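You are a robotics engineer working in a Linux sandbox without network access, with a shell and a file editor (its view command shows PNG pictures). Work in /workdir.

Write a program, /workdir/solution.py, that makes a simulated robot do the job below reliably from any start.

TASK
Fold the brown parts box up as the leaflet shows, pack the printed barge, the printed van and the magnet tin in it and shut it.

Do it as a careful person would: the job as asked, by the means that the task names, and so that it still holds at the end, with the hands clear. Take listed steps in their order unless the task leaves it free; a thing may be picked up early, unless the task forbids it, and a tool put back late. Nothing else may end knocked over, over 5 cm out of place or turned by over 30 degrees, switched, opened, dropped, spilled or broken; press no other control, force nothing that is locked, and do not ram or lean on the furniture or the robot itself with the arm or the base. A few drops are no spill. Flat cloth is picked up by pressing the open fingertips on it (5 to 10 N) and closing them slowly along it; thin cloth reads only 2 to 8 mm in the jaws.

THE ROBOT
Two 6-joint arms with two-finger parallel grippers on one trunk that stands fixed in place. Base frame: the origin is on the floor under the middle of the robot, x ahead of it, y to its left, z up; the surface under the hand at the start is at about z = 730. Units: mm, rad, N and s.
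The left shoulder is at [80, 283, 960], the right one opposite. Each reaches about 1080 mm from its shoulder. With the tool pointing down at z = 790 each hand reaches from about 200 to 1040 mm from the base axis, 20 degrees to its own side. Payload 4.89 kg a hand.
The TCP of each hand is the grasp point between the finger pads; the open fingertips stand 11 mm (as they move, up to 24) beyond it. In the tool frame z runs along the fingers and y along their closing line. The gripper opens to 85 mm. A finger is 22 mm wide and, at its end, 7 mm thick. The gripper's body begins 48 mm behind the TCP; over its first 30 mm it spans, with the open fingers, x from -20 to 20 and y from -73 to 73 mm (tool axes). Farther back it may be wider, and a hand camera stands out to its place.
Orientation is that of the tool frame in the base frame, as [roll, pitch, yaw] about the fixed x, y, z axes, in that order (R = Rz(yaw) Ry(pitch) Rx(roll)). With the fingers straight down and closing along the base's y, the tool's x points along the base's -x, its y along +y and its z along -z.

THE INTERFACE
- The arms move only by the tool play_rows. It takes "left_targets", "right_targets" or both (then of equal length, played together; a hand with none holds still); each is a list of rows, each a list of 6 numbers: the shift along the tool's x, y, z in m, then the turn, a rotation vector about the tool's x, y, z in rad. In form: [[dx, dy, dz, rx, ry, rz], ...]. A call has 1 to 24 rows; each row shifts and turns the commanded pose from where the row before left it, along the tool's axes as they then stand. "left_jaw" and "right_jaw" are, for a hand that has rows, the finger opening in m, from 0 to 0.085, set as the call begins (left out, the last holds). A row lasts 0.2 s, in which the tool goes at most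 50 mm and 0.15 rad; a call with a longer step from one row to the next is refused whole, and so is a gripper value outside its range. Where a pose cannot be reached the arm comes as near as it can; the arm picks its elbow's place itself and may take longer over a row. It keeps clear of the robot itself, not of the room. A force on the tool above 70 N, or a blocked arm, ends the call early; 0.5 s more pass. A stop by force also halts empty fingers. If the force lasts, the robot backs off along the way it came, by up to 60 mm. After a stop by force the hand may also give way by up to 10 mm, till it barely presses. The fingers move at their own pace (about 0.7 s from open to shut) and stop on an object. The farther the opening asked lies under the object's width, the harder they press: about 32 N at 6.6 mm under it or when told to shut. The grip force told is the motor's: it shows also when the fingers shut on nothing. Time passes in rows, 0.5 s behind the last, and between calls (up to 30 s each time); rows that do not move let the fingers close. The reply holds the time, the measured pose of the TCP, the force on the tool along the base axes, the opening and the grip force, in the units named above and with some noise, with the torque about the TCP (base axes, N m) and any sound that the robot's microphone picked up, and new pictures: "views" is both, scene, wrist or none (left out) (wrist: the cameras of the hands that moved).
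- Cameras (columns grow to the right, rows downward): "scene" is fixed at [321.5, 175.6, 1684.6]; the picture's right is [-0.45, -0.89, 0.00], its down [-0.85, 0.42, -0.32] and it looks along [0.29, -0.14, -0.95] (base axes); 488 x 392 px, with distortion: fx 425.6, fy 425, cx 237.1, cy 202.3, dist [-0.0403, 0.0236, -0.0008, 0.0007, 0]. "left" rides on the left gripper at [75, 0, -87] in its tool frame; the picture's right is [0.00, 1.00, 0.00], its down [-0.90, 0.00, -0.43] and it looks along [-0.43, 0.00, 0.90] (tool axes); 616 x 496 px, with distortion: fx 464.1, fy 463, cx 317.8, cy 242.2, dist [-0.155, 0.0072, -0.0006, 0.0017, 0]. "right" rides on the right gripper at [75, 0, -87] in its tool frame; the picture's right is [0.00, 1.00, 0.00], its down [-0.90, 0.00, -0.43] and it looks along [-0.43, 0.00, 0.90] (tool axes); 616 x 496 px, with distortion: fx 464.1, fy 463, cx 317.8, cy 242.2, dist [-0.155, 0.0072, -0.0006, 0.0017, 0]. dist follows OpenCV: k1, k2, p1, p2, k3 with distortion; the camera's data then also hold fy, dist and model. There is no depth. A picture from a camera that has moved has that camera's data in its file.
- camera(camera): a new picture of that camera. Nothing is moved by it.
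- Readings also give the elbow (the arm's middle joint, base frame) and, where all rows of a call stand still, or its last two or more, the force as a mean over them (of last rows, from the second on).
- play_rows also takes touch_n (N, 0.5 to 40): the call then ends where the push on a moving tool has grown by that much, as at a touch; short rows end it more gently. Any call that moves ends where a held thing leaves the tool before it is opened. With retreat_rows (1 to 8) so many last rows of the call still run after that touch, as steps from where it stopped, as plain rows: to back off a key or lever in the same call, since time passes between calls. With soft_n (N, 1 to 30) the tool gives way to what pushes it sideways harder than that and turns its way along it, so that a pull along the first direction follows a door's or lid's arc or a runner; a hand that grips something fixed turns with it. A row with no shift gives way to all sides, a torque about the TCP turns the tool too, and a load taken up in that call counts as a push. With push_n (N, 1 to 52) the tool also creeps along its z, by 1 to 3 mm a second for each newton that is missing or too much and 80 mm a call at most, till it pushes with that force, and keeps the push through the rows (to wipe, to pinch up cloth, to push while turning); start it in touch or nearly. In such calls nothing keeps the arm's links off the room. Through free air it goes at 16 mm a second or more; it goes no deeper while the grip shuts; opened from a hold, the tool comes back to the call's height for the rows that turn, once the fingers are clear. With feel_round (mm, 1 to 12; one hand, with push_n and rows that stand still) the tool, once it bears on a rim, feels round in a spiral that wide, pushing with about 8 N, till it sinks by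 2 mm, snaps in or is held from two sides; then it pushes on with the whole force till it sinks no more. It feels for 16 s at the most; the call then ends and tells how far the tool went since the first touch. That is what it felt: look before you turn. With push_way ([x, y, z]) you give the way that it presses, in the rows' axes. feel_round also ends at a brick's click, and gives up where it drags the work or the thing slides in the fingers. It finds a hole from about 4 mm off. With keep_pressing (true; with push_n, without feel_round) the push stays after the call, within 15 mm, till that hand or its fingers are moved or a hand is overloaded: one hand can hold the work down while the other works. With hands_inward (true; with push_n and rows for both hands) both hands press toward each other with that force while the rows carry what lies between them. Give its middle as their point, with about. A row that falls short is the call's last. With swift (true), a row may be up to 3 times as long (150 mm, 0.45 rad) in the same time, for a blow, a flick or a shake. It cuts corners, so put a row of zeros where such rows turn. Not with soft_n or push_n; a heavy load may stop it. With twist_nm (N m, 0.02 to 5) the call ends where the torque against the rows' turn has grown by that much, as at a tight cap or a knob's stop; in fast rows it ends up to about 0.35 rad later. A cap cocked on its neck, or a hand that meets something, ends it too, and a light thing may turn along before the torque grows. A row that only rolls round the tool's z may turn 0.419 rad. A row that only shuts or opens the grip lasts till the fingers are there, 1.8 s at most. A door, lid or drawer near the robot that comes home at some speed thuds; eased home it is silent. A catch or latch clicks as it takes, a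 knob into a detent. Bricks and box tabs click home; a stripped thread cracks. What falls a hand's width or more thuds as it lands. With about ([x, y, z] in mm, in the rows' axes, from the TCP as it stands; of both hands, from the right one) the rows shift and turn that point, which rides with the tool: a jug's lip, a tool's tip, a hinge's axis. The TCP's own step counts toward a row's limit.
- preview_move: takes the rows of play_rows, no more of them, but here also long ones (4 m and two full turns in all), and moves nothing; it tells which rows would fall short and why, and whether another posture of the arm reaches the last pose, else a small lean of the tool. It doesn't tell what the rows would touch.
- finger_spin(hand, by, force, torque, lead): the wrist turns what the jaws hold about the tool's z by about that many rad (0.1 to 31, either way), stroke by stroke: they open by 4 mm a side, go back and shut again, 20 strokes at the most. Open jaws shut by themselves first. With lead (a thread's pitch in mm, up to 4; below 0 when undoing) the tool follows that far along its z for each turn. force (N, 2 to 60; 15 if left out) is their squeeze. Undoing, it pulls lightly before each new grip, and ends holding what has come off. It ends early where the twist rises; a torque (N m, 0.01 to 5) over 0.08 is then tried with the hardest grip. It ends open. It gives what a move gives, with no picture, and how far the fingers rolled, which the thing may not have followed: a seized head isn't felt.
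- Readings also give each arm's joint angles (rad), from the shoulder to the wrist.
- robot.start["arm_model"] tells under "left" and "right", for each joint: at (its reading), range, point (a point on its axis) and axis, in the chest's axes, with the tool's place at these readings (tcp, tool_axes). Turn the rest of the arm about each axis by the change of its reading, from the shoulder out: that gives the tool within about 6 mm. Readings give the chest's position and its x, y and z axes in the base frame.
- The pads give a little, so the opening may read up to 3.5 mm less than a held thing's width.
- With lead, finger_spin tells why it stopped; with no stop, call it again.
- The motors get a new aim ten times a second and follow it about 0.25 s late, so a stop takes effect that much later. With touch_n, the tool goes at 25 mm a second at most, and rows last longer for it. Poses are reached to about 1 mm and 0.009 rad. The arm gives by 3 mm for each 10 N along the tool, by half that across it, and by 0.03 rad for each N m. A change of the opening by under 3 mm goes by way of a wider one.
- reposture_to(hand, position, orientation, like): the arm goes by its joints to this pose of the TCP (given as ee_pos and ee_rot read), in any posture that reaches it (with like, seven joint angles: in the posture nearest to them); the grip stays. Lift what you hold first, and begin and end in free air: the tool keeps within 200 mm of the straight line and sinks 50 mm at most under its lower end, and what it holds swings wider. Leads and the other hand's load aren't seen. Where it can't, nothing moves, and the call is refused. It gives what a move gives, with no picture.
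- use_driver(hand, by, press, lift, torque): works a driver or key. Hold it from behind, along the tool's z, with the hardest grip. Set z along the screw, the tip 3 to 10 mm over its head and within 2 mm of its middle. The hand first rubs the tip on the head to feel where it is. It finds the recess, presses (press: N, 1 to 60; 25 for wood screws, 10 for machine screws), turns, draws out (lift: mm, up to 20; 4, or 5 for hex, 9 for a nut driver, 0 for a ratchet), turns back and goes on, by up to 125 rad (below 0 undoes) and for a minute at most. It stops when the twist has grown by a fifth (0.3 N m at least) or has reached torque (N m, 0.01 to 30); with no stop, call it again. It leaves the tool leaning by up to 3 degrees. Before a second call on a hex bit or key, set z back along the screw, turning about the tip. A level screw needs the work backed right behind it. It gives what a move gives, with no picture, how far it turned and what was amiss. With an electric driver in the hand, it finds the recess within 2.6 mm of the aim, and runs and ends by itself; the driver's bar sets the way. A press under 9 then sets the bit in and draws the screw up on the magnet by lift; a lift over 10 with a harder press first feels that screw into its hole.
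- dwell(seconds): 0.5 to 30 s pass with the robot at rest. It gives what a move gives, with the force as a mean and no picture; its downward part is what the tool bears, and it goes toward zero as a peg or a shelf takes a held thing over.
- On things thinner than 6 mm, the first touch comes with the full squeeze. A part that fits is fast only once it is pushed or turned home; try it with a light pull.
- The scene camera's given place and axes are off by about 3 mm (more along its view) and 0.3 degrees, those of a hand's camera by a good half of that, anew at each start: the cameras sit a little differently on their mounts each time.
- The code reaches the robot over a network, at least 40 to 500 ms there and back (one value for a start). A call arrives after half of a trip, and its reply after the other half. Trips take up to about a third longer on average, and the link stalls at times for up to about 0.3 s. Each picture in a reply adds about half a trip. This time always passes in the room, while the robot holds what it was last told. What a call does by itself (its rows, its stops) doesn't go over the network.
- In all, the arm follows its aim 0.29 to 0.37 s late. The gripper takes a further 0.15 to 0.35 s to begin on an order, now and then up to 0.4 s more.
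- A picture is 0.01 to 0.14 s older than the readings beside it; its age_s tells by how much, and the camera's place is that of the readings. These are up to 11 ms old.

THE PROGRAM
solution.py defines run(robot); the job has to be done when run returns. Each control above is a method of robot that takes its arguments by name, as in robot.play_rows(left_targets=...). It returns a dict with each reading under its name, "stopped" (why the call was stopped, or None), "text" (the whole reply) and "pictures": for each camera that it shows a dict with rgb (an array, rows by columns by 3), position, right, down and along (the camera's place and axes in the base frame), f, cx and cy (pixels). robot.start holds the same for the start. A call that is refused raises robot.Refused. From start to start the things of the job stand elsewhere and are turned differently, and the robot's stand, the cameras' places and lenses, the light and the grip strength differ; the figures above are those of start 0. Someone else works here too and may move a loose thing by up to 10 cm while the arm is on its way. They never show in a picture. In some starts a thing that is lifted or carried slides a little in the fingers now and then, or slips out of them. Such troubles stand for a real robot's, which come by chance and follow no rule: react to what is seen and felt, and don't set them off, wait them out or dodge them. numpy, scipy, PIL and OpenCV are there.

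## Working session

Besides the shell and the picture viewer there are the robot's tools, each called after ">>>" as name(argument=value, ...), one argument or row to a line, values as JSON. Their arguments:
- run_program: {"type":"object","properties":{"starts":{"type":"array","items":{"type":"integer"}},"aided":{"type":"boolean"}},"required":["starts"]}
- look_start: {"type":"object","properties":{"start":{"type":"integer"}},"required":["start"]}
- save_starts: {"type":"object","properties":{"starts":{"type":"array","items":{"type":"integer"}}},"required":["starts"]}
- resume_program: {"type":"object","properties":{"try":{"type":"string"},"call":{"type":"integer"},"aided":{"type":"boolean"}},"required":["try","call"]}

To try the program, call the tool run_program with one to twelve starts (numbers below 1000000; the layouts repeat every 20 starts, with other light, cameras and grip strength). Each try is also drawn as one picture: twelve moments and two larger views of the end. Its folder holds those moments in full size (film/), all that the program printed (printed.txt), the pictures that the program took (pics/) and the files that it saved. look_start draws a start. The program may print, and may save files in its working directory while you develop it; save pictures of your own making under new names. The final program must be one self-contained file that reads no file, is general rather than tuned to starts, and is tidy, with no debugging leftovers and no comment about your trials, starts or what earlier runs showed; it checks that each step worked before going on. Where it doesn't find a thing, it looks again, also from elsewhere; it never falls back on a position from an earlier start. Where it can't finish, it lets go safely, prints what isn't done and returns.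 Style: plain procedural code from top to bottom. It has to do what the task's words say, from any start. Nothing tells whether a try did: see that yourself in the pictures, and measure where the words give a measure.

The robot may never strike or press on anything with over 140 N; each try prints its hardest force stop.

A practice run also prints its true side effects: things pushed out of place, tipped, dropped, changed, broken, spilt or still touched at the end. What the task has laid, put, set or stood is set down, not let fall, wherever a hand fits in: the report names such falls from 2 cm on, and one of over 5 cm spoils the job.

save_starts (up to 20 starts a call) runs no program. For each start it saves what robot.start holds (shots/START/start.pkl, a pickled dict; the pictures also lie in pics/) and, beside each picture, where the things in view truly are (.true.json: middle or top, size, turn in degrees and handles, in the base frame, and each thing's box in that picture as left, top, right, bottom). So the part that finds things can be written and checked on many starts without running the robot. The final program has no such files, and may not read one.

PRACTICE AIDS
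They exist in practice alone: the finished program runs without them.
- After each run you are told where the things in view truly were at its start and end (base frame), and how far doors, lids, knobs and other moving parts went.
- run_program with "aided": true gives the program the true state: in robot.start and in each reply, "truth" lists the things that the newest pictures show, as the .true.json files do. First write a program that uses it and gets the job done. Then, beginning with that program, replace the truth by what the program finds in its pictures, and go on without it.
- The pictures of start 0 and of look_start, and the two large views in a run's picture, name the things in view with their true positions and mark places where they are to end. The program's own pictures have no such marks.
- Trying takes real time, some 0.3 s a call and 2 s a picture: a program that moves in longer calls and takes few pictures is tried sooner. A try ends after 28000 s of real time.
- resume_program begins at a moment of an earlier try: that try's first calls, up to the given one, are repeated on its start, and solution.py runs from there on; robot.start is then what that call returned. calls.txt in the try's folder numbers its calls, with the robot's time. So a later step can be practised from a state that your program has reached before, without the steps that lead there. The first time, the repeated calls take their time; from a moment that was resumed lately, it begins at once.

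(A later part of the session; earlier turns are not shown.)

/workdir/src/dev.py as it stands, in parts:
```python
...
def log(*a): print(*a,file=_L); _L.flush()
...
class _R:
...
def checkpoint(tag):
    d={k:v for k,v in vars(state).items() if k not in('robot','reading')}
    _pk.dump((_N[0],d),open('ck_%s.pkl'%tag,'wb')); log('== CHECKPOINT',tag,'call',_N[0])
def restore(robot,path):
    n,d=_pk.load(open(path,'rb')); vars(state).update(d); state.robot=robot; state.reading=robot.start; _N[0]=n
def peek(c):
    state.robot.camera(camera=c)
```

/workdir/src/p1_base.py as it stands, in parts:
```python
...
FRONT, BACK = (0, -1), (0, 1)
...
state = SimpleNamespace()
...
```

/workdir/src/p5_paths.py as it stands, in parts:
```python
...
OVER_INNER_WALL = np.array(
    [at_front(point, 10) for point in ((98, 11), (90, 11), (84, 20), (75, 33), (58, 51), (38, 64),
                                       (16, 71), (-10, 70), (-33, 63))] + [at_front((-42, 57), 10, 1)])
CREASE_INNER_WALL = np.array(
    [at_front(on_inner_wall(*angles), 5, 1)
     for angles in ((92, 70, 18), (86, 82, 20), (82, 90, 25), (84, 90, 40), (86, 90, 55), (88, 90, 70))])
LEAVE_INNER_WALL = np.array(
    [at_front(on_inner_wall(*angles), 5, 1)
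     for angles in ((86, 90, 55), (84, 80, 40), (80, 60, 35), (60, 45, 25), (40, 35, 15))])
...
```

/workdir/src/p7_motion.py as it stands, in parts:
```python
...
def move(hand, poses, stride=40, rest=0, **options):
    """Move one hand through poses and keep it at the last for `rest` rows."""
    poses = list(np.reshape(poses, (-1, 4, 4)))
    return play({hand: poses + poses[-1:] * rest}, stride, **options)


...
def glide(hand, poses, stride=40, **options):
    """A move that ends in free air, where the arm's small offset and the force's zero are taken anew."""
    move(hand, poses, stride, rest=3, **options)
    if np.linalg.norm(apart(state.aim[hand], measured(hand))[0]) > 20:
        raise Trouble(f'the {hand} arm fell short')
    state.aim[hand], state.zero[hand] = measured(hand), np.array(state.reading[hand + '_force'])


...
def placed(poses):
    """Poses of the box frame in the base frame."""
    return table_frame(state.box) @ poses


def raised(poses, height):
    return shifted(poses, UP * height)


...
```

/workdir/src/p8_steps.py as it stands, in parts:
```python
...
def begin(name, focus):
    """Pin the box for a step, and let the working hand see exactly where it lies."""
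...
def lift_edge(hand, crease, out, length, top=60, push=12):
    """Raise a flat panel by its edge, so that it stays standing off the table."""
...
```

```bash
cd /workdir && cat src/p2_arm.py src/p3_vision.py src/p4_map.py src/p6_plan.py
```

```text
# ----------------------------------------------------------------------------------- arm model

def arm_joints(hand, poses):
    """The arm's joint points for each tool pose, and how many mm it is from the end of its reach."""
    side = HANDS[hand]
    base = np.array([60.0, 420.0 * side, 960.0])
    along = poses[:, :3, 2]
    wrist = poses[:, :3, 3] - 242 * along
    offset = wrist - base
    radius = np.hypot(offset[:, 0], offset[:, 1])
    pan = np.arctan2(offset[:, 1], offset[:, 0]) + side * np.arcsin(np.minimum(134 / radius, 1))
    ahead = np.column_stack([np.cos(pan), np.sin(pan), 0 * pan])
    inward = side * np.cross(ahead, UP)
    link = side * unit(np.cross(inward, along))
    bend = wrist - 100 * link
    forward, upward = ((bend - base) * ahead).sum(1), bend[:, 2] - base[2]
    span = np.hypot(forward, upward)
    rise = np.arctan2(upward, forward) + np.arccos(
        np.clip((425 ** 2 + span ** 2 - 392 ** 2) / (850 * span), -1, 1))
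    elbow = base + 425 * (ahead * np.cos(rise)[:, None] + UP * np.sin(rise)[:, None])
    spin = np.degrees(np.arctan2((link * poses[:, :3, 1]).sum(1), -(link * poses[:, :3, 0]).sum(1)))
    spare = np.min([800 - span, span - 140, radius - 190, 4 * (172 - abs(spin))], axis=0)
    return SimpleNamespace(base=base, inward=inward, elbow=elbow, bend=bend, wrist=wrist, link=link,
                           spin=spin, spare=spare)


def arm_spheres(hand, poses, opening=0.0):
    """Spheres that cover the gripper closely and the arm's links with some room to spare."""
    finger = opening / 2
    gripper = [(0, 0, -60, 34), (0, 0, -100, 40), (0, 0, -140, 42), (78, 0, -94, 28), (-38, 0, -99, 24)]
    for side in (1, -1):
        gripper += [(0, side * (finger + 3), tip_depth(opening) - 11, 12), (0, side * (finger + 5), -8, 14),
                    (0, side * (14 + 0.9 * finger), -28, 19), (0, side * (42 + finger / 5), -58, 22)]
    gripper = np.array(gripper, float)
    centres = [np.einsum('nij,kj->nki', poses[:, :3, :3], gripper[:, :3]) + poses[:, None, :3, 3]]
    radii = [gripper[:, 3]]
    arm = arm_joints(hand, poses)
    along, inward = poses[:, :3, 2], arm.inward
    for start, end, count, radius in (
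        (arm.wrist + 55 * along, arm.wrist - 20 * along, 3, 52),
        (arm.wrist - 50 * arm.link, arm.bend - 10 * arm.link, 2, 52),
        (arm.bend - 45 * inward, arm.bend - 145 * inward, 3, 52),
        (arm.bend - 127 * inward, arm.elbow + 7 * inward, 8, 52),
        (arm.elbow + 20 * inward, arm.elbow + 150 * inward, 3, 70),
        (arm.elbow + 138 * inward, arm.base + 138 * inward, 6, 68),
    ):
        centres.append(np.linspace(start, end, count, axis=1))
        radii.append(np.full(count, radius))
    return np.concatenate(centres, 1), np.concatenate(radii), arm.spare


def clearance(hand, poses, opening=0.0, obstacles=(), other=None):
    """For each pose, the arm's least distance from its limits, the obstacles and the other arm."""
    centres, radii, least = arm_spheres(hand, np.reshape(poses, (-1, 4, 4)), opening)
    beyond_bar = np.maximum(centres[..., [0, 2]] - [160, 800], 0)
    least = np.minimum(least, (np.linalg.norm(beyond_bar, axis=-1) - radii).min(1))
    for tree in obstacles:
        least = np.minimum(least, (tree.query(centres, distance_upper_bound=130)[0] - radii).min(1) - 4)
    if other is not None:
        gaps = np.linalg.norm(centres[:, :, None] - other[0][0], axis=-1) - radii[:, None] - other[1]
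        least = np.minimum(least, gaps.min((1, 2)))
    return least


def measured(hand):
    turn = Rotation.from_euler('xyz', state.reading[hand + '_ee_rot'])
    return pose(state.reading[hand + '_ee_pos'], turn.as_matrix())


def spheres_now(hand):
    return arm_spheres(hand, measured(hand)[None], np.clip(state.reading[hand + '_opening'], 0, 85))


# -------------------------------------------------------------------------------------- vision

def top_view(picture, middle, half, scale, height=0.0):
    """The picture laid on a level plane: a square of the table with `scale` pixels a mm."""
    camera = np.array(picture['position'], float)
    axes = np.array([picture['right'], picture['down'], picture['along']], float)
    lens = np.array([[picture['f'], 0, picture['cx']], [0, picture['fy'], picture['cy']], [0, 0, 1]])
    size = int(2 * half * scale)
    corner = np.array(middle[:2], float) - half
    plane = state.table + height
    to_ray = axes @ np.column_stack([[1 / scale, 0, 0], [0, 1 / scale, 0], level(corner, plane) - camera])
    columns, rows = np.meshgrid(np.arange(size), np.arange(size))
    rays = np.dstack([columns, rows, np.ones_like(rows)]) @ to_ray.T
    u, v = cv2.initUndistortRectifyMap(lens, np.array(picture['dist'], float), np.linalg.inv(to_ray),
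                                       np.eye(3), (size, size), cv2.CV_32FC1)
    rgb = np.asarray(picture['rgb'], np.float32)
    seen = (np.hypot(rays[..., 0], rays[..., 1]) < 1.15 * rays[..., 2]) & (u > 2) & (v > 2)
    seen &= (u < rgb.shape[1] - 3) & (v < rgb.shape[0] - 3)
    rays = unit(rays).astype(np.float32)
    for centre, radius in picture['arms']:
        toward = (axes @ (centre - camera)).astype(np.float32)
        if toward[2] > radius:
            seen &= rays @ toward < np.sqrt(toward @ toward - radius ** 2)
    logs = np.log(cv2.remap(cv2.GaussianBlur(rgb, (0, 0), 0.7), u, v, cv2.INTER_LINEAR) + 4)
    return SimpleNamespace(camera=camera, corner=corner, scale=scale, plane=plane, seen=seen,
                           light=logs.mean(2), tint=logs[..., :2] - logs[..., 1:])


def view_pixels(view, points):
    """Where points in space show in a top view."""
    stretch = (view.camera[2] - view.plane) / np.maximum(view.camera[2] - points[..., 2:], 20)
    return (view.camera[:2] + (points[..., :2] - view.camera[:2]) * stretch - view.corner) * view.scale


def disc(radius):
    size = 2 * int(round(radius)) + 1
    return cv2.getStructuringElement(cv2.MORPH_ELLIPSE, (size, size))


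def distance_from(mask):
    return cv2.distanceTransform(np.uint8(~mask), cv2.DIST_L2, 5)


def grown(mask, radius):
    return distance_from(mask) <= radius if radius >= 0 else distance_from(~mask) > -radius


def silhouette(view, place, folds):
    mask = np.zeros(view.seen.shape, np.uint8)
    frame = table_frame(place)
    for faces in box_faces(folds).values():
        for face in view_pixels(view, carried(frame, faces)):
            cv2.fillPoly(mask, [np.int32(np.round(face * 16))], 1, cv2.LINE_8, 4)
    return mask.astype(bool)


def search_box(picture, middle, half):
    """Rough places of the box: the best match of its outline, either way round."""
    view = top_view(picture, middle, half + 290, 0.25)
    warmth = view.tint.sum(2)
    warmth = np.clip(warmth - np.percentile(warmth[view.seen], 25), 0.15, 0.5)
    warmth[~view.seen] = 0.3
    expected = middle if state.box is None else state.box
    stencil = SimpleNamespace(**vars(view))
    stencil.corner, stencil.seen = np.array(expected[:2]) - 290, np.zeros((145, 145), bool)
    matches = []
    for angle in range(0, 360, 5):
        inside = silhouette(stencil, (*expected[:2], angle), state.folds)
        rim, ring = inside & ~grown(inside, -7), grown(inside, 5) & ~inside
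        template = 0.7 * rim / rim.sum() + 0.3 * inside / inside.sum() - ring / ring.sum()
        _, score, _, at = cv2.minMaxLoc(cv2.matchTemplate(warmth, np.float32(template), cv2.TM_CCORR))
        matches.append((score, *(view.corner + 290 + np.array(at) / view.scale), angle))
    best = max(matches)
    turned = max(match for match in matches if abs(wrapped(match[3] - best[3])) > 150)
    return np.array(best[1:]), np.array(turned[1:])


def colours(view, inside):
    """The tints of the card and of the table round it, and the table's brightness."""
    core = grown(inside, -6 * view.scale) & view.seen
    ring = grown(inside, 45 * view.scale) & ~grown(inside, 8 * view.scale) & view.seen
    if min(core.sum(), ring.sum()) < 2000 * view.scale ** 2:
        return None
    warmth = view.tint.sum(2)
    ring &= warmth <= np.percentile(warmth[ring], 70)
    return SimpleNamespace(card=np.median(view.tint[core], 0), table=np.median(view.tint[ring], 0),
                           light=np.median(view.light[ring]))


def card_evidence(view, colour):
    """+1 where the view shows card, -1 where it shows the table, 0 where it shows neither."""
    contrast = colour.card - colour.table
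    relative = view.tint - colour.table
    share = relative @ contrast / (contrast @ contrast)
    aside = abs(relative @ unit([-contrast[1], contrast[0]]))
    known = view.seen & (aside < 0.15) & (view.light > colour.light - 1.3)
    return np.float32(np.clip(3 * (share - 0.5), -1, 1) * known)


def fit_box(picture, place, folds, loose=()):
    """Fit the box's place and the `loose` creases to its silhouette; tell how well its edge agrees."""
    near = picture['position'][2] < state.table + 700
    view = top_view(picture, carried(table_frame(place), (0, 50, 0)), 270, 1.0 if near else 0.6)
    colour = colours(view, silhouette(view, place, folds))
    if colour is None or (colour.card - colour.table).sum() < 0.2:
        return SimpleNamespace(place=place, folds=folds, agreement=0.0)
    evidence = card_evidence(view, colour)

    def outline(values):
        return silhouette(view, values[:3], {**folds, **dict(zip(loose, values[3:]))})

    values = np.array([*place, *(folds.get(name, 0) for name in loose)], float)
    strides = np.diag([1, 1, 0.35] + [2.5] * len(loose))
    strides[2, :2] = heading(place[2]) * 0.3
    best = evidence[outline(values)].sum()
    for size in (6, 3, 1.5, 0.7, 0.3):
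        for index in range(3, len(values) if size == 3 else 3):
            for angle in range(0, 106, 15):
                trial = np.r_[values[:index], angle, values[index + 1:]]
                score = evidence[outline(trial)].sum()
                if score > best + 150:
                    values, best = trial, score
        improved = True
        while improved:
            improved = False
            for stride in np.vstack([strides, -strides]) * size:
                score = evidence[outline(values + stride)].sum()
                if score > best + (2 if stride[:3].any() else 12) * size:
                    values, best, improved = values + stride, score, True
    inside = outline(values)
    within = evidence[grown(inside, -1 * view.scale) & ~grown(inside, -5 * view.scale)]
    beyond = evidence[grown(inside, 5 * view.scale) & ~grown(inside, 1 * view.scale)]
    agreement = (within.sum() - beyond.sum()) / (abs(within).sum() + abs(beyond).sum() + 200)
    return SimpleNamespace(place=values[:3], folds={**folds, **dict(zip(loose, values[3:]))},
                           agreement=agreement, colour=colour)


def closed(mask, radius):
    return grown(grown(mask, radius), -radius)


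def opened(mask, radius):
    return grown(grown(mask, -radius), radius)


def part_with(mask, seed, least):
    """The connected parts of a mask that share at least so many cells with the seed."""
    _, labels = cv2.connectedComponents(np.uint8(mask), connectivity=4)
    return mask & np.isin(labels, np.flatnonzero(np.bincount(labels[seed], minlength=1) >= least))


def slope(view, blur):
    """The change of brightness for each mm."""
    return np.hypot(*np.gradient(cv2.GaussianBlur(view.light, (0, 0), blur * view.scale))) * view.scale


def add_to_map(picture):
    """Note where this picture shows bare table, the green mat and printed leaflets."""
    colour = state.colours[picture['name']]
    view = top_view(picture, MAP_MIDDLE, MAP_HALF, CELL)
    box = silhouette(view, state.box, state.folds)
    tint, light, change = view.tint - colour.table, view.light - colour.light, slope(view, 2.5)
    plain = view.seen & (abs(tint).max(2) < 0.11) & (light > -0.6) & (change < 0.004)
    seed = grown(box, 30 * CELL) | grown(state.bare, -40 * CELL)
    bare = grown(part_with(grown(plain, -3 * CELL), seed, 300 * CELL ** 2), 6 * CELL)
    pale = view.seen & (abs(tint).max(2) < 0.2) & (light > -0.35) & ~bare
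    printed = (change > 0.012) & grown(opened(pale, 8 * CELL), 8 * CELL) & ~grown(box, 15 * CELL)
    leaflet = opened(closed(printed, 45 * CELL) & ~opened(bare, 10 * CELL), 48 * CELL)
    state.bare |= bare
    state.covered |= grown(box, 8 * CELL)
    state.leaflets |= grown(leaflet, 20 * CELL) & ~bare & ~box
    state.mat |= opened(view.seen & (tint[..., 0] < -0.25) & (tint[..., 1] > 0), 8 * CELL)


def finish_map():
    """Work out where the table bears the box, and a cloud of points over all that stands on it."""
    hull = np.zeros(state.bare.shape, np.uint8)
    cv2.fillConvexPoly(hull, cv2.convexHull(cv2.findNonZero(np.uint8(state.bare))), 1)
    mat = closed(state.mat, 120 * CELL)
    taken = mat | (state.leaflets & ~state.bare)
    support = closed(state.bare | state.covered, 50 * CELL) & (hull > 0) & ~taken
    state.support = part_with(opened(support, 25 * CELL), state.covered, 1)
    state.room = distance_from(~state.support) / CELL
    state.gap = distance_from(taken) / CELL
    beyond = distance_from(part_with(opened(support, 110 * CELL), state.covered, 1)) / CELL
    height = np.where(grown(mat, -15 * CELL), np.where(beyond < 230, 40, 200), 0.0)
    height = np.where(state.leaflets & ~state.bare & (beyond < 330), np.minimum(1.4 * beyond, 270), height)
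    rows, columns = np.nonzero(height[::4, ::4] > 0)
    xy = np.column_stack([columns, rows]) * 4 / CELL + np.subtract(MAP_MIDDLE, MAP_HALF)
    state.scenery = cKDTree(np.column_stack([xy, state.table + height[::4, ::4][rows, columns]]))


def on_map(layer, points):
    cells = np.round((np.asarray(points)[..., :2] - np.subtract(MAP_MIDDLE, MAP_HALF)) * CELL).astype(int)
    cells = np.clip(cells, 0, len(layer) - 1)
    return layer[cells[..., 1], cells[..., 0]]


def item_evidence(view, colour):
    """For each item, how much each pixel looks like it, from 0 to 1.

    The van is pink, the tin blue with a white label, and the barge a bluer grey than the table.
    """
    tint, light, mm = view.tint - colour.table, view.light - colour.light, view.scale
    red, yellow = tint[..., 0], tint[..., 1]
    lit = view.seen & (light > -1.5)
    pink = lit & (red > 0.2) & (yellow < 0.4 * red)
    blue = opened(lit & (red + yellow < -0.19) & (yellow < -0.09), 1.5 * mm)
    grey = lit & (abs(tint).max(2) < 0.14)
    label = grey & (light - cv2.morphologyEx(light, cv2.MORPH_OPEN, disc(20 * mm)) > 0.3)
    tin = closed(blue | (opened(label, 8 * mm) & grown(blue, 28 * mm)), 16 * mm)
    cold = np.clip(-cv2.GaussianBlur(red + yellow, (0, 0), 1.0 * mm) / 0.065, -0.5, 1.3)
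    return {'van': pink, 'tin': tin, 'barge': cold * (grey & (light > -0.8) & ~grown(tin, 8 * mm))}


def find_items(picture, names, middle, half, scale):
    """The places of those of these items that the picture shows on the table."""
    view = top_view(picture, middle, half, scale, height=11)
    reach = int(65 * scale)
    xs, ys = np.meshgrid(*[np.arange(-reach, reach + 1) / scale] * 2)
    cells = np.dstack(np.meshgrid(*[np.arange(len(view.seen))] * 2)) / scale + view.corner
    possible = on_map(grown(state.support, 40 * CELL), cells) & view.seen
    found, evidence = {}, item_evidence(view, state.colours[picture['name']])
    for name in names:
        length, width, _ = ITEMS[name][0]
        matches = []
        for angle in range(0, 180, 3):
            cos, sin = heading(angle)
            outside = np.maximum(abs(xs * cos + ys * sin) - length / 2, abs(ys * cos - xs * sin) - width / 2)
            inside = np.clip(0.5 - outside / 4, 0, 1)
            ring = np.clip(1 - abs(outside - 11) / 9, 0, 1)
            scores = cv2.filter2D(np.float32(evidence[name]), -1, inside / inside.sum() - ring / ring.sum())
            _, score, _, at = cv2.minMaxLoc(scores * possible)
            matches.append((score, *(view.corner + np.array(at) / scale), angle))
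        if max(matches)[0] > 0.62:
            found[name] = np.array(max(matches)[1:])
    return found


# ------------------------------------------------------------------------------------ planning

def face_points(corners, spacing):
    """Points spread over a flat convex face."""
    rim = np.concatenate([np.linspace(a, b, int(np.linalg.norm(b - a) / spacing) + 2)
                          for a, b in zip(corners, np.roll(corners, 1, 0))])
    middle = corners.mean(0)
    rings = int(np.linalg.norm(corners - middle, axis=1).max() / spacing) + 2
    return np.linspace(rim, middle[None], rings).reshape(-1, 3)


def box_points(folds, spacing=14):
    return np.concatenate([face_points(faces[1], spacing) for faces in box_faces(folds).values()])


def item_points(name, place):
    length, width, height = ITEMS[name][0]
    corners = np.array([(1, 1, 2), (1, -1, 2), (-1, -1, 2), (-1, 1, 2)]) * (length, width, height) / 2
    return carried(table_frame(place), face_points(corners, 10))


def cast(name, place):
    """The best worker, hold and way for a step with the box at this place, and the room they leave."""
    task, frame = STEPS[name], table_frame(place)
    options = []
    for worker in HANDS:
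        holder = OTHER[worker]
        for index, hold in enumerate(frame @ task.holds):
            room = clearance(holder, hold, 0, [state.scenery])[0]
            pinned = arm_spheres(holder, hold[None])
            room = min(room, clearance(worker, frame @ task.poses, 0, [state.scenery], pinned).min())
            for way, poses in zip((1, -1), task.ways):
                left = min([room, *clearance(worker, frame @ poses, 50, [state.scenery], pinned)])
                options.append((min(left, 25) - 0.5 * index, left, worker, index, way))
    _, room, worker, index, way = max(options)
    return SimpleNamespace(room=room, worker=worker, holder=OTHER[worker], hold=task.holds[index], way=way)


def slide_path(place):
    """The places that the box passes on its way to this one, turning about the blank's middle."""
    ends = np.array([state.box, place])
    ends[:, :2] += [49 * heading(end[2] + 90) for end in ends]
    path = np.linspace(*ends, 9)
    path[:, :2] -= [49 * heading(between[2] + 90) for between in path]
    return path


def slide_holds(place):
    """Where the hands press to slide the box there: one hand will do unless it has to turn."""
    frames = np.array([table_frame(between) for between in slide_path(place)])
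    on_floor = [holding((0, -15, CARD + 2), heading(angle), 12) for angle in (-90, -45, -135, 0, 180)]
    on_lid_ = [holding((0, y, CARD + 2), heading(angle), 12) for y in (190, 135) for angle in (90, 45, 135, 0, 180)]
    for hand in sorted(HANDS, key=lambda hand: -HANDS[hand] * state.box[1]):
        for hold in on_floor:
            if clearance(hand, frames @ hold, 0, [state.scenery]).min() < 3:
                continue
            if place[2] == state.box[2]:
                return {hand: hold}
            for second in on_lid_:
                borne = on_map(state.room, (frames @ second)[:, :3, 3]).min() > 10
                if borne and all(
                        clearance(OTHER[hand], frame @ second, 0, [state.scenery],
                                  arm_spheres(hand, (frame @ hold)[None]))[0] > 3 for frame in frames[::2]):
                    return {hand: hold, OTHER[hand]: second}
    return None


def keep_out(names, place):
    """Where no item may lie while the box is brought to this place and these steps are done there."""
    low = []
    for name in names:
        centres, radii, _ = arm_spheres('left', STEPS[name].poses)
        low.append(centres[centres[..., 2] - radii < 24])
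    points = [carried(table_frame(place), np.concatenate(low))]
    if np.any(place != state.box):
        card = box_points(state.folds)
        points += [carried(table_frame(between), card) for between in slide_path(place)]
    return cKDTree(np.concatenate(points)[:, :2])


def in_the_way(zone, name, place, margin=20):
    return zone.query(item_points(name, place)[:, :2])[0].min() < margin


def best_place(names):
    """The place, as near as may be, where the table and the arms allow these steps."""
    outline = np.concatenate([faces[0] for faces in box_faces(state.folds).values()])
    footing = np.array([level(point) for name in names for point in STEPS[name].footing]
                       + [(x, y, 0) for x in (-75, 75) for y in (-55, 55)])
    shifts = np.mgrid[-300:301:15, -300:301:15].reshape(2, -1).T
    travel = np.linalg.norm(shifts, axis=1)
    options = []
    for turn in (0, 20, -20, 40, -40, 60, -60, 80, -80):
        frame = table_frame(state.box + (0, 0, turn))
        room = on_map(state.room, shifts[:, None] + carried(frame, footing)[:, :2]).min(1)
        gap = on_map(state.gap, shifts[:, None] + carried(frame, outline)[:, :2]).min(1)
        cost = (0.2 * travel + 20 * ((travel > 0) | (turn != 0)) + 25 * (turn != 0) + 0.5 * abs(turn)
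                + 4 * np.maximum(12 - room, 0) + 4 * np.maximum(12 - gap, 0))
        options += [(cost[i], *shifts[i], turn) for i in np.flatnonzero((room > 0) & (gap > 0))]
    least, best = np.inf, None
    for cost, *change in sorted(options)[:1500]:
        if cost >= least:
            break
        place = state.box + change
        gaps = [on_map(state.gap, carried(table_frame(between), outline)).min() for between in slide_path(place)]
        cost += np.inf if min(gaps) < min(gaps[0], 5) else 0
        for name in names[::-1]:
            if cost < least:
                room = cast(name, place).room
                cost += np.inf if room < 0 else 6 * max(7 - room, 0)
        if cost < least:
            zone = keep_out(names, place)
            cost += 30 * sum(in_the_way(zone, *item) for item in state.items.items())
        if cost < least and (not any(change) or slide_holds(place)):
            least, best = cost, place
    if best is None:
        raise Trouble('there is no room on the table to go on')
    return best
```

```bash
cd /workdir && cat dev/e6.py dev/e7.py dev/e10.py; cat tmp/build.sh tmp/mo.py; awk '$1>=103' runs/026_start20/log.txt | sed -E 's/ +/ /g; s/stopped in row ([0-9]+).*force on the tool changed.*/TOUCH/' | cut -c1-150 | grep -v -E "^ (fit|SEE)" | tail -50
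```

```text
def run(robot):
    init(robot); setbox(); h='right'; sg=1
    p,R=cor(98,11,10,-1); goto(h,p+Z*20,R); goto(h,p,R,step=6)
    ps=[cor(u,z,10,-1) for u,z in [(90,11),(84,20),(75,33),(58,51),(38,64),(16,71),(-10,70),(-33,63)]]
    path(h,ps+ps[-1:]*2,step=8,tag='over'); snap(h)
    path(h,[cor(-42,57,10,1)]*3,step=8,tag='slid'); snap(h)
    for st in [[(92,70,18),(86,82,20)],[(82,90,25),(84,90,40)],[(86,90,55),(88,90,70)]]:
        ps=[cor(*arcpt(*c,34),5,1) for c in st]
        path(h,ps+ps[-1:]*2,step=5,tag=str(st[-1])); snap(h)
    robot.dwell(seconds=3)
    ps=[cor(*arcpt(*c,34),5,1) for c in [(86,90,55),(84,80,40),(80,60,35),(60,45,25),(40,35,15)]]
    path(h,ps,step=10); rel(h,Z*30); snap(h,'rest')
    p,R=uz(40,22,45,75,sg); goto(h,p+D([0,-30,70]),R,jaw=75); goto(h,p+D([0,-5,0]),R,step=10)
    path(h,[uz(u,z,45,75,sg) for u,z in [(24,22),(12,28),(1,30),(1,30),(1,30)]],step=6,tag='wall'); snap(h)
    for u,z,l,j in [(1,30,38,54),(1,29,20,45),(1,25,5,37),(1,21,0,28),(1,18,0,20),(1,16,0,13),(1.5,16,0,0)]:
        path(h,[uz(u,z,l,max(j,10),sg)]*4,step=5,jaw=j,tag=str((u,z,l,j))); snap(h)
    still(h,jaw=30); snap(h)
    rel(h,Z*60)
    snap(h); snap()
def run(robot):
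    init(robot); setbox(); h='right'; sg=1
    for u,z,l,j in [(1,16,0,24),(1,8,0,24),(1.5,7,0,0),(1.5,7,0,0),(1.5,7,6,0),(1.5,7,12,0),(1.5,7,0,0),(1.5,6,-4,0)]:
        path(h,[uz(u,z,l,max(j,14),sg)]*4,step=5,jaw=j,tag=str((u,z,l,j))); snap(h)
    still(h,jaw=30); snap(h)
    rel(h,Z*60)
    snap(h); snap()
def run(robot):
    init(robot); setbox()
    unhold('left'); park('left')
    h='right'
    goto(h,*uz(10,20,0,30),jaw=30); still(h,jaw=0); rel(h,D([0,-95,1]),step=15); still(h,jaw=30); rel(h,Z*60); snap(); setbox()
    hold('left',[-12,165],[-1,0,0],t=30)
    lift(h,[77,176],[1,0,0],37.5)
    sweep(h,[77,176],[1,0,0],37.5,170,dwell=2,d=9); rel(h,Z*70)
    unhold('left'); park('left'); snap(); setbox()
    hold(h,[12,155],unit([1,-1,0]),t=30)
    h='left'
    lift(h,[-77,176],[-1,0,0],37.5)
    sweep(h,[-77,176],[-1,0,0],37.5,170,dwell=2,d=9); rel(h,Z*70); snap(); setbox()
    lift(h,[0,219.6],[0,1,0],37.4,top=65)
    unhold('right'); snap(); setbox()
    hold('right',[0,-62],[0,-1,0],t=45,z=46); snap('right')
    H=[0,219.6]; out=[0,1,0]
    ps=sweep_pts(H,out,37.4,0,18,84,11); R=ps[0][1]
    goto(h,ps[0][0]+D(out)*8,R,step=6); path(h,ps+ps[-1:]*2,step=5,tag='flap'); snap(h)
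    goto(h,*bk([158.1+4,8],0),step=4); rel(h,[0,0,-12],touch_n=3,step=1); z0=S['cmd'][h][0][2]; snap(h)
    p=bk([158.1+1.5-1,0],0)[0]; p[2]=z0+.5
    for k in range(4):
        r=path(h,[(p,R)]*4,step=2,tag='edge'); f=np.array(r[h+'_force'])@D(out)
        if f>6: break
        p=p-D(out)*1.5
    e=114.6+1-f/2.5; ps=[]
    for a in np.radians(np.r_[2,4,7,10:61:5]):
        n=-.5-a; ps.append((p+D(out)*(e*np.cos(a)-n*np.sin(a)-e)+Z*(e*np.sin(a)+n*np.cos(a)+1.),R))
    path(h,ps+ps[-1:]*2,tag='lifted'); snap('right')
    ps=[bk(lidpt(0,62,112),0),bk(lidpt(0,64,106),15),bk(lidpt(0,68,95),30),bk(lidpt(0,72,50),30),bk(lidpt(0,75,18),30)]
    path(h,ps+ps[-1:]*2,step=10,tag='down'); snap('right')
    ps=[bk(lidpt(*c),30) for c in [(8,70,18),(16,66,17),(24,64,16),(32,62,14),(42,62,11),(52,60,7),(62,60,3)]]
    ps+=[bk(r*E(a)-2.5*E(a+90),30) for a,r in [(70,43),(80,39),(92,37)]]
    path(h,ps+ps[-1:]*2,step=6,tag='wall'); snap(h); robot.dwell(seconds=4)
    path(h,[bk([15,32],30),bk([50,32],30)],step=10); snap(h,'rest')
    ps=[bk(lidpt(*c),30) for c in [(45,35,25),(55,42,25),(65,48,25),(75,52,25),(86,54,27),(89,56,40),(89,57,62)]]
    path(h,ps+ps[-1:]*2,step=5,tag='half'); snap(h); snap('right')
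    g='right'
    sync(g); rel(g,Z*12); sync(g); rel(g,-S['cmd'][g][1][:,2]*25,step=10); snap(g,'free')
    path(g,[fr(-85,84,6)]*2,step=10); snap(g)
    path(g,[fr(*c,6) for c in [(-72,82),(-66,75),(-58,64),(-49,53),(-49,53),(-49,53)]],step=4,tag='tuck'); snap(g)
    def top(ps_,s): 
        R=leanR([0,1,0],30); c=lidpt(89,91-ps_,s); return W([0,61.5+c[0],1.5+c[1]])-R@[10,0,23],R
    ps=[top(a,42) for a in (28,22,16,10)]
    path(h,ps+ps[-1:]*2,step=4,tag='lower'); snap(h); snap(g)
    path(g,[fr(-80,60,6),fr(-100,90,30)],step=10); snap(g)
    ps=[top(4,44),top(-3,50),top(-4,50)]
    path(h,ps+ps[-1:]*2,step=4,tag='home'); snap(h); robot.dwell(seconds=3)
    rel(h,Z*15,step=4); snap(h);  rel(h,Z*60,step=10); snap(h)
    park('right'); park('left'); robot.dwell(seconds=20); snap()
cd /workdir; cat src/p[0-9]*.py src/dev.py $1 > solution.py; python3 -m py_compile solution.py && python3 -m pyflakes solution.py 2>/dev/null | head
import sys,glob,cv2,numpy as np
# mo.py run cam from to cols scale
run=sorted(glob.glob(f'runs/{sys.argv[1]}*'))[-1]; cam=sys.argv[2]
f=[x for x in sorted(glob.glob(f'{run}/pics/*{cam}.png')) if '/000_' not in x]
a=int(sys.argv[3]); b=int(sys.argv[4]); f=f[a:(b if b else None)]; cols=int(sys.argv[5]); sc=float(sys.argv[6])
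ims=[]
for x in f:
    i=cv2.resize(cv2.imread(x),(int(616*sc),int(496*sc)),interpolation=cv2.INTER_AREA); cv2.putText(i,x.split('/')[-1][:-4],(4,16),0,0.5,(0,0,255),1); ims.append(i)
while len(ims)%cols: ims.append(ims[0]*0)
cv2.imwrite('tmp/a.png',np.vstack([np.hstack(ims[i:i+cols]) for i in range(0,len(ims),cols)]))
106 352s pin<begin<fold_front l [-1. 40.5 29.3] F[ 0.2 -0.4 0.6] op0.0 TOUCH
107 353s pin<begin<fold_front l [-1.1 40.8 28.3] F[-7.1 -0.7 24.4] op0.0 
108 359s glide<travel<look_from r [ -0.6 -101.1 229.1] F[ 0.6 -0.1 0.1] op0.0 
109 CAM right look_from<begin<fold_front lbe=92 lfe=90 ls=77 rbe=90 rfe=92 rs=76
110 363s glide<travel<lift_edge r [ 0.4 -171.6 92.7] F[-0.4 1.1 0. ] op0.0 
111 365s glide<lift_edge<fold_front r [ 0.2 -173.2 32.5] F[-0.6 -0.5 0.4] op0.0 
112 368s touch_table<lift_edge<fold_front r [ -0.1 -172.3 24.2] F[-0.3 0.1 -0.1] op0.0 TOUCH
113 370s lift_edge<fold_front r [ 0.4 -172.4 24. ] F[-1.4 1. 1.3] op0.0 
114 372s push_and_lift<lift_edge<fold_front r [ 0.8 -167.2 24.1] F[ -0.2 -11.7 3.4] op0.0 
115 377s push_and_lift<lift_edge<fold_front r [ 0.7 -137.4 65.5] F[-0.8 -4.9 5.1] op0.0 
116 378s lift_edge<fold_front r [ 1.4 -173.2 64.3] F[0.2 0.7 0.8] op0.0 
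117 380s glide<fold_front r [ 1.8 -172.2 53.1] F[ 0.5 -0.7 -0.7] op0.0 
118 386s fold_front r [ 0.1 -77.8 94.1] F[-1.6 -1.2 3. ] op0.0 
119 390s fold_front r [ -1.3 -13.6 84. ] F[ 0.2 -2.1 3. ] op0.0 
120 394s fold_front r [ -1.2 -28.2 46.7] F[-1.9 10.8 12.7] op0.0 
121 398s fold_front l [ 1.9 40.7 28.5] F[-2.2 1.1 25.3] op0.0 r [ -1.1 -32.8 39.8] F[0.3 3. 2.4] op0.0 
122 402s fold_front r [ 0.1 -91.1 94.8] F[ 0.1 -0.3 0.4] op0.0 
123 404s glide<withdraw<fold_front r [ -0.7 -92. 145.1] F[-0.6 0.3 0.1] op0.0 
124 410s glide<travel<fold_front r [ 0.1 -115.6 129.7] F[-0.1 0.1 -0.2] op75.1 
125 412s glide<travel<fold_front r [ -0.2 -115.5 129.7] F[-0.4 -0.4 -0.6] op75.1 
126 415s glide<fold_front r [ -1.5 -90.9 60.1] F[-0.2 0.1 0.3] op75.1 
127 419s fold_front r [ 1.3 -47.3 68.7] F[ 0.1 -2.3 0.3] op75.7 
128 421s fold_front r [ 1.1 -54.4 64.6] F[ 1.4 -2. -1.6] op54.9 
129 423s fold_front r [ 1. -49.9 58.7] F[ 1.7 -4.1 -0.7] op48.2 
130 425s fold_front r [ 0.9 -46.9 54. ] F[-0.1 -5.5 4.4] op41.4 
131 427s fold_front r [ 1.2 -46.5 51.2] F[2.4 4.8 4.2] op38.9 
132 429s fold_front r [ 0.8 -51.2 41.7] F[ 2.1 -1.3 -1.5] op24.5 stopped in row 5 (right hand): the held thing left the tool; the commanded pose is no
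133 430s fold_front r [ 0.8 -51.2 41.7] F[ 0.3 -2.8 -0.5] op24.5 
134 432s fold_front r [ 0.2 -51.2 36.7] F[ 1. -2.7 4.7] op24.6 
135 435s fold_front r [ -0.3 -58.5 34.5] F[ 0.3 -8.1 4.6] op9.5 
136 437s fold_front r [ -0.1 -59.6 34.9] F[ 1.1 -1.6 2. ] op11.3 
137 439s fold_front r [ -0.1 -60.4 35.6] F[-0.6 5.5 0.6] op15.0 
138 442s fold_front r [ -0.2 -58.6 34.9] F[-0.4 -8.1 5.9] op9.7 
139 445s fold_front r [ -0.4 -58.5 35.7] F[-0.9 1.6 2.6] op30.3 
140 447s glide<withdraw<fold_front r [ 0.1 -56.5 73.2] F[ 0.5 -0.6 0. ] op30.3 
141 449s glide<withdraw<end r [ 0.2 -56.3 123.8] F[-0.1 0.1 0. ] op29.9 
142 451s glide<unpin<end l [ 0.8 39.6 40.4] F[0.5 0.3 0. ] op0.0 
143 453s glide<withdraw<end l [-0.5 39.6 99.9] F[0.1 0.4 0.2] op0.0 
144 459s glide<travel<park r [-132.7 -429.2 257.8] F[ 0.4 -0.9 -0.3] op29.9 
145 463s glide<travel<park r [-192.7 -601.2 320.4] F[-0.4 -0.2 -0.4] op29.9 
146 469s glide<travel<look_from l [ 28.8 29.1 269.5] F[ 0.3 0.1 -0.8] op0.0 
147 470s glide<travel<look_from l [ 28.7 29.2 269.5] F[-0.5 0.7 -0.4] op0.0 
148 CAM left look_from<look_down<inspect fw=52 iw=73 lbe=91 lfe=89 ls=86 rbe=90 rfe=89 rs=84 wt=31
Traceback (most recent call last):
 File "solution.py", line 1421, in run
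 fold_front(); checkpoint('front')
 ~~~~~~~~~~^^
 File "solution.py", line 1335, in fold_front
 raise Trouble('the tabs did not lock')
<run_path>.Trouble: the tabs did not lock
```

```bash
cd /workdir && cat > dev/f2.py <<'EOF'
def run(robot):
    robot=_R(robot); restore(robot,'/workdir/runs/026_start20/ck_sides.pkl')
    try:
        roles = begin('front', (0, -100)); hand = roles.worker
        lift_edge(hand, (0, -110), FRONT, 46, top=70, push=9); peek(hand); checkpoint('lifted')
        glide(hand, raised(placed(OVER_INNER_WALL[0]), 20)); peek(hand)
        for p in OVER_INNER_WALL: move(hand, placed(p), 7, rest=2); peek(hand)
        for p in CREASE_INNER_WALL: move(hand, placed(p), 4, rest=2); peek(hand)
        state.reading = state.robot.dwell(seconds=3); peek(hand)
        move(hand, placed(LEAVE_INNER_WALL), 10); peek(hand)
    except Exception:
        log(_tb.format_exc()); print(_tb.format_exc()[-300:])
EOF
sh tmp/build.sh dev/f2.py
cat > tmp/L.sh <<'EOF'
# L.sh [pattern-to-drop] : log of the last run
R=$(ls -d /workdir/runs/* | tail -1)
sed -E 's/ +/ /g; s/stopped in row ([0-9]+).*force on the tool changed.*/TOUCH/; s/stopped in row [0-9]+ .*left the tool.*/LEFT/; s/(l|r)(be|fe|s)=[0-9-]+ ?//g' $R/log.txt | grep -v -E "${1:-glide<(travel|withdraw|unpin|survey)}" | cut -c1-150
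EOF
```

```text
(no output)
```

>>> resume_program(
  try="026_start20",
  call=103,
  aided=true,
)

```text
start 20: the program ran to its end; ended at 432 s after 52 calls; force stops 0; side effects: order box is still touched; order box inner is still touched; picture: runs/027_start20/film.png
truly, at the start (base frame, mm): brown parts box middle [587.0, 86.0, 731.0], turned -8.0 degrees; printed barge middle [462.0, 236.0, 739.0], turned 159.0 degrees; brown parts box inside top [587.0, 88.0, 733.0], turned -8.0 degrees; printed van middle [798.0, 150.0, 739.0], turned -70.0 degrees; magnet tin middle [707.0, -139.0, 738.0], turned -70.0 degrees; brown parts box inner wall middle [568.0, -48.0, 731.0], turned to -0.0 degrees (shut 90.0, open 0.0); brown parts box wall top middle [571.0, -23.0, 731.0], turned to -0.0 degrees (shut 90.0, open 0.0); brown parts box front wall middle [575.0, 3.0, 731.0], turned to -0.0 degrees (shut 90.0, open 0.0); brown parts box left front ear middle [472.0, 15.0, 731.0], turned to -0.0 degrees (shut 90.0, open 0.0); brown parts box right front ear middle [678.0, -15.0, 731.0], turned to -0.0 degrees (shut 90.0, open 0.0); brown parts box lid flap middle [621.0, 321.0, 731.0], turned to 0.0 degrees (shut 90.0, open 0.0); parts box leaflet middle [895.0, 313.0, 863.0], turned -49.0 degrees; brown parts box lid middle [611.0, 248.0, 731.0], turned to -0.0 degrees (shut 90.0, open 0.0); brown parts box left side middle [484.0, 101.0, 731.0], turned to -0.0 degrees (shut 90.0, open 0.0); brown parts box right lid wing middle [704.0, 237.0, 731.0], turned to 0.0 degrees (shut 90.0, open 0.0); brown parts box right side middle [690.0, 71.0, 731.0], turned to 0.0 degrees (shut 90.0, open 0.0)
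truly, at the end (base frame, mm): brown parts box middle [592.0, 86.0, 731.0], turned -8.0 degrees; printed barge middle [353.0, 191.0, 739.0], turned 151.0 degrees; brown parts box inside top [593.0, 87.0, 733.0], turned -8.0 degrees; printed van middle [798.0, 150.0, 739.0], turned -70.0 degrees; magnet tin middle [707.0, -139.0, 738.0], turned -70.0 degrees; brown parts box inner wall middle [578.0, -13.0, 779.0], turned to 72.8 degrees (shut 90.0, open 0.0); brown parts box back wall middle [605.0, 169.0, 731.0], turned to 0.2 degrees (shut 90.0, open 0.0); brown parts box left back ear middle [544.0, 151.0, 755.0], turned to 91.4 degrees (shut 90.0, open 0.0); brown parts box right back ear middle [659.0, 135.0, 756.0], turned to 90.0 degrees (shut 90.0, open 0.0); brown parts box wall top middle [577.0, -17.0, 756.0], turned to 4.4 degrees (shut 90.0, open 0.0); brown parts box front wall middle [580.0, 5.0, 743.0], turned to 29.6 degrees (shut 90.0, open 0.0); brown parts box left front ear middle [530.0, 35.0, 756.0], turned to 88.8 degrees (shut 90.0, open 0.0); brown parts box right front ear middle [638.0, 19.0, 757.0], turned to 88.9 degrees (shut 90.0, open 0.0); brown parts box right side middle [675.0, 73.0, 754.0], turned to 84.3 degrees (shut 90.0, open 0.0); brown parts box left side middle [510.0, 98.0, 754.0], turned to 86.2 degrees (shut 90.0, open 0.0); brown parts box lid middle [616.0, 247.0, 732.0], turned to -0.2 degrees (shut 90.0, open 0.0)
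truly, parts that move: brown parts box inner wall turns from 90 (shut) to 0 (open) degrees: -0 at the start, -0 to 137.7 on the way, 72.8 at the end; brown parts box wall top turns from 90 (shut) to 0 (open) degrees: -0 at the start, -0 to 16.8 on the way, 4.4 at the end; brown parts box front wall turns from 90 (shut) to 0 (open) degrees: -0 at the start, -0.2 to 94.9 on the way, 29.6 at the end; brown parts box left front ear turns from 90 (shut) to 0 (open) degrees: -0 at the start, -26.6 to 165.6 on the way, 88.8 at the end; brown parts box right front ear turns from 90 (shut) to 0 (open) degrees: -0 at the start, -17.9 to 169.3 on the way, 88.9 at the end; brown parts box lid flap turns from 90 (shut) to 0 (open) degrees: 0 at the start, 0 to 0 on the way, -0 at the end; brown parts box lid turns from 90 (shut) to 0 (open) degrees: -0 at the start, -0.2 to -0 on the way, -0.2 at the end; brown parts box left side turns from 90 (shut) to 0 (open) degrees: -0 at the start, -0 to 145.6 on the way, 86.2 at the end
```

```bash
cd /workdir && sh tmp/L.sh
```

```text
104 345s glide<travel<pin l [ 0.1 42.4 99.4] F[ 0.9 -0.1 0.8] op0.2 
105 346s glide<travel<pin l [ 0.1 42.4 99.5] F[-1.2 0.3 -0.8] op0.2 
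106 351s pin<begin l [-0.4 42.8 29.1] F[1.4 0.4 0.9] op0.2 TOUCH
107 353s pin<begin l [-0.4 43. 28.3] F[-6.5 1.5 24.5] op0.2 
108 359s glide<travel<look_from r [ -0.4 -101.2 229.4] F[-0. -0.4 0.5] op0.0 
109 CAM right look_from<begin 
 fit 0.96 [590.6 86.8 351.6] {} 0.2s
 SEE right True err [-0.4 1.8] -0.4
110 362s glide<travel<lift_edge r [ -0. -171.5 91.9] F[ 0.3 0. -0.3] op0.0 
111 365s glide<lift_edge r [ -0.5 -173. 32.1] F[-0.4 -0.2 -0.4] op0.0 
112 368s touch_table<lift_edge r [ -0.8 -172.6 23.9] F[-0.8 0.8 -0.5] op0.0 TOUCH
113 369s lift_edge r [ -0.3 -172.7 23.8] F[ 0.8 -0.6 1.4] op0.0 
114 372s push_and_lift<lift_edge r [ -0.4 -167.6 23.9] F[ 0.3 -13.4 3.4] op0.0 
115 376s push_and_lift<lift_edge r [ 0.1 -138.3 65.1] F[-1.5 -5.2 6.7] op0.0 
116 378s lift_edge r [ 1.1 -174.9 62.7] F[ 0.1 -0.1 1.3] op0.0 
117 CAM right iw=27 wt=4
== CHECKPOINT lifted call 117
118 381s glide r [ 1.5 -172.7 53.8] F[ 0.2 -0.1 0.1] op0.0 
119 CAM right iw=27 wt=4
120 383s r [ -0.5 -172.8 32.8] F[ 0.3 0.6 -0.7] op0.0 
121 CAM right iw=27 wt=4
122 386s r [ -0.7 -165.5 33.4] F[-0.2 -0.7 -0.7] op0.0 
123 CAM right iw=27 wt=4
124 388s r [ -1.2 -159.8 41.8] F[ 0.3 -2.4 0.9] op0.0 
125 CAM right iw=34 wt=6
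126 391s r [ -1. -151.1 53.9] F[ 1.5 -2.2 0.3] op0.0 
127 CAM right fw=5 iw=42 wt=10
128 393s r [ -1.4 -134. 72.6] F[ 0.5 -1.9 -1. ] op0.0 
129 CAM right fw=18 iw=47 wt=12
130 396s r [ -1.3 -113.4 86.4] F[-0.5 -1.2 -0.1] op0.0 
131 CAM right fw=34 iw=51 wt=14
132 399s r [ -1.7 -92. 93.5] F[ 1.2 -2.4 2.2] op0.0 
133 CAM right fw=51 iw=54 wt=15
134 402s r [ -2.2 -65.3 92. ] F[-1. -1.2 3.6] op0.0 
135 CAM right fw=70 iw=60 wt=16
136 404s r [ -1.5 -41.9 84.5] F[-0.7 0.2 3.6] op0.0 
137 CAM right fw=91 iw=59 wt=14
138 407s r [ -1.3 -12.7 82.4] F[-0.8 -1.1 2.4] op0.0 
139 CAM right fw=95 iw=64 wt=17
140 410s r [ -1.4 -10.2 78.2] F[-0.2 -0.9 8.7] op0.0 
141 CAM right fw=95 iw=69 wt=17
142 412s r [ -1.5 -11.8 76.1] F[ 1.8 7.5 14. ] op0.0 
143 CAM right fw=94 iw=76 wt=15
144 415s r [ -1.6 -13.5 75. ] F[-2.9 14.4 22.6] op0.0 
145 CAM right fw=92 iw=81 wt=13
146 418s r [ -1.4 -13.9 71.8] F[-5.5 14.2 37.7] op0.0 
147 CAM right fw=93 iw=85 wt=14
148 420s r [ -0.5 -25.5 43.5] F[1.1 3.3 0.5] op0.0 
149 CAM right fw=88 iw=129 wt=14
150 422s r [ -0.8 -30.9 38.3] F[2.2 6.1 0.3] op0.0 
151 CAM right fw=91 iw=138 wt=16
152 427s l [ 2.1 42.5 28.4] F[-0.9 -0.1 24.8] op0.2 r [ -0.9 -31.2 38.1] F[2.2 5.1 0.3] op0.0 
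153 CAM right fw=91 iw=138 wt=16
154 431s r [ -1.1 -91.4 93.6] F[0.1 0.7 0.4] op0.0 
155 CAM right fw=30 iw=73 wt=4
```

```bash
cd /workdir && ls runs/027_start20/pics | head -60 | tr '\n' ' '; ls runs/027_start20/film; grep CAM runs/027_start20/log.txt | tail -12; python3 tmp/mo.py 027 right -9 -1 4 0.6
```

```text
134_left.json 134_left.png 141_right.json 141_right.png 150_right.json 150_right.png 152_right.json 152_right.png 154_right.json 154_right.png 157_right.json 157_right.png 159_right.json 159_right.png 161_right.json 161_right.png 163_right.json 163_right.png 165_right.json 165_right.png 167_right.json 167_right.png 169_right.json 169_right.png 171_right.json 171_right.png 174_right.json 174_right.png 176_right.json 176_right.png 178_right.json 178_right.png 180_right.json 180_right.png 182_right.json 182_right.png 184_right.json 184_right.png 186_right.json 186_right.png 188_right.json 188_right.png 191_right.json 191_right.png 00_0s.png
01_19s.png
02_54s.png
03_90s.png
04_111s.png
05_134s.png
06_176s.png
07_212s.png
08_255s.png
09_305s.png
10_386s.png
11_432s.png
133 CAM right  fw=51 iw=54 lbe=91 lfe=90 ls=77 rbe=90 rfe=92 rs=76 wt=15
135 CAM right  fw=70 iw=60 lbe=91 lfe=90 ls=77 rbe=90 rfe=92 rs=76 wt=16
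137 CAM right  fw=91 iw=59 lbe=91 lfe=93 ls=77 rbe=90 rfe=96 rs=76 wt=14
139 CAM right  fw=95 iw=64 lbe=91 lfe=115 ls=77 rbe=90 rfe=113 rs=77 wt=17
141 CAM right  fw=95 iw=69 lbe=91 lfe=114 ls=78 rbe=90 rfe=114 rs=78 wt=17
143 CAM right  fw=94 iw=76 lbe=91 lfe=113 ls=79 rbe=90 rfe=113 rs=79 wt=15
145 CAM right  fw=92 iw=81 lbe=91 lfe=112 ls=80 rbe=90 rfe=111 rs=80 wt=13
147 CAM right  fw=93 iw=85 lbe=91 lfe=113 ls=83 rbe=90 rfe=112 rs=83 wt=14
149 CAM right  fw=88 iw=129 lbe=91 lfe=90 ls=90 rbe=90 rfe=90 rs=90 wt=14
151 CAM right  fw=91 iw=138 lbe=91 lfe=90 ls=90 rbe=90 rfe=90 rs=90 wt=16
153 CAM right  fw=91 iw=138 lbe=91 lfe=90 ls=90 rbe=90 rfe=90 rs=90 wt=16
155 CAM right  fw=30 iw=73 lbe=91 lfe=89 ls=86 rbe=90 rfe=89 rs=84 wt=4
```

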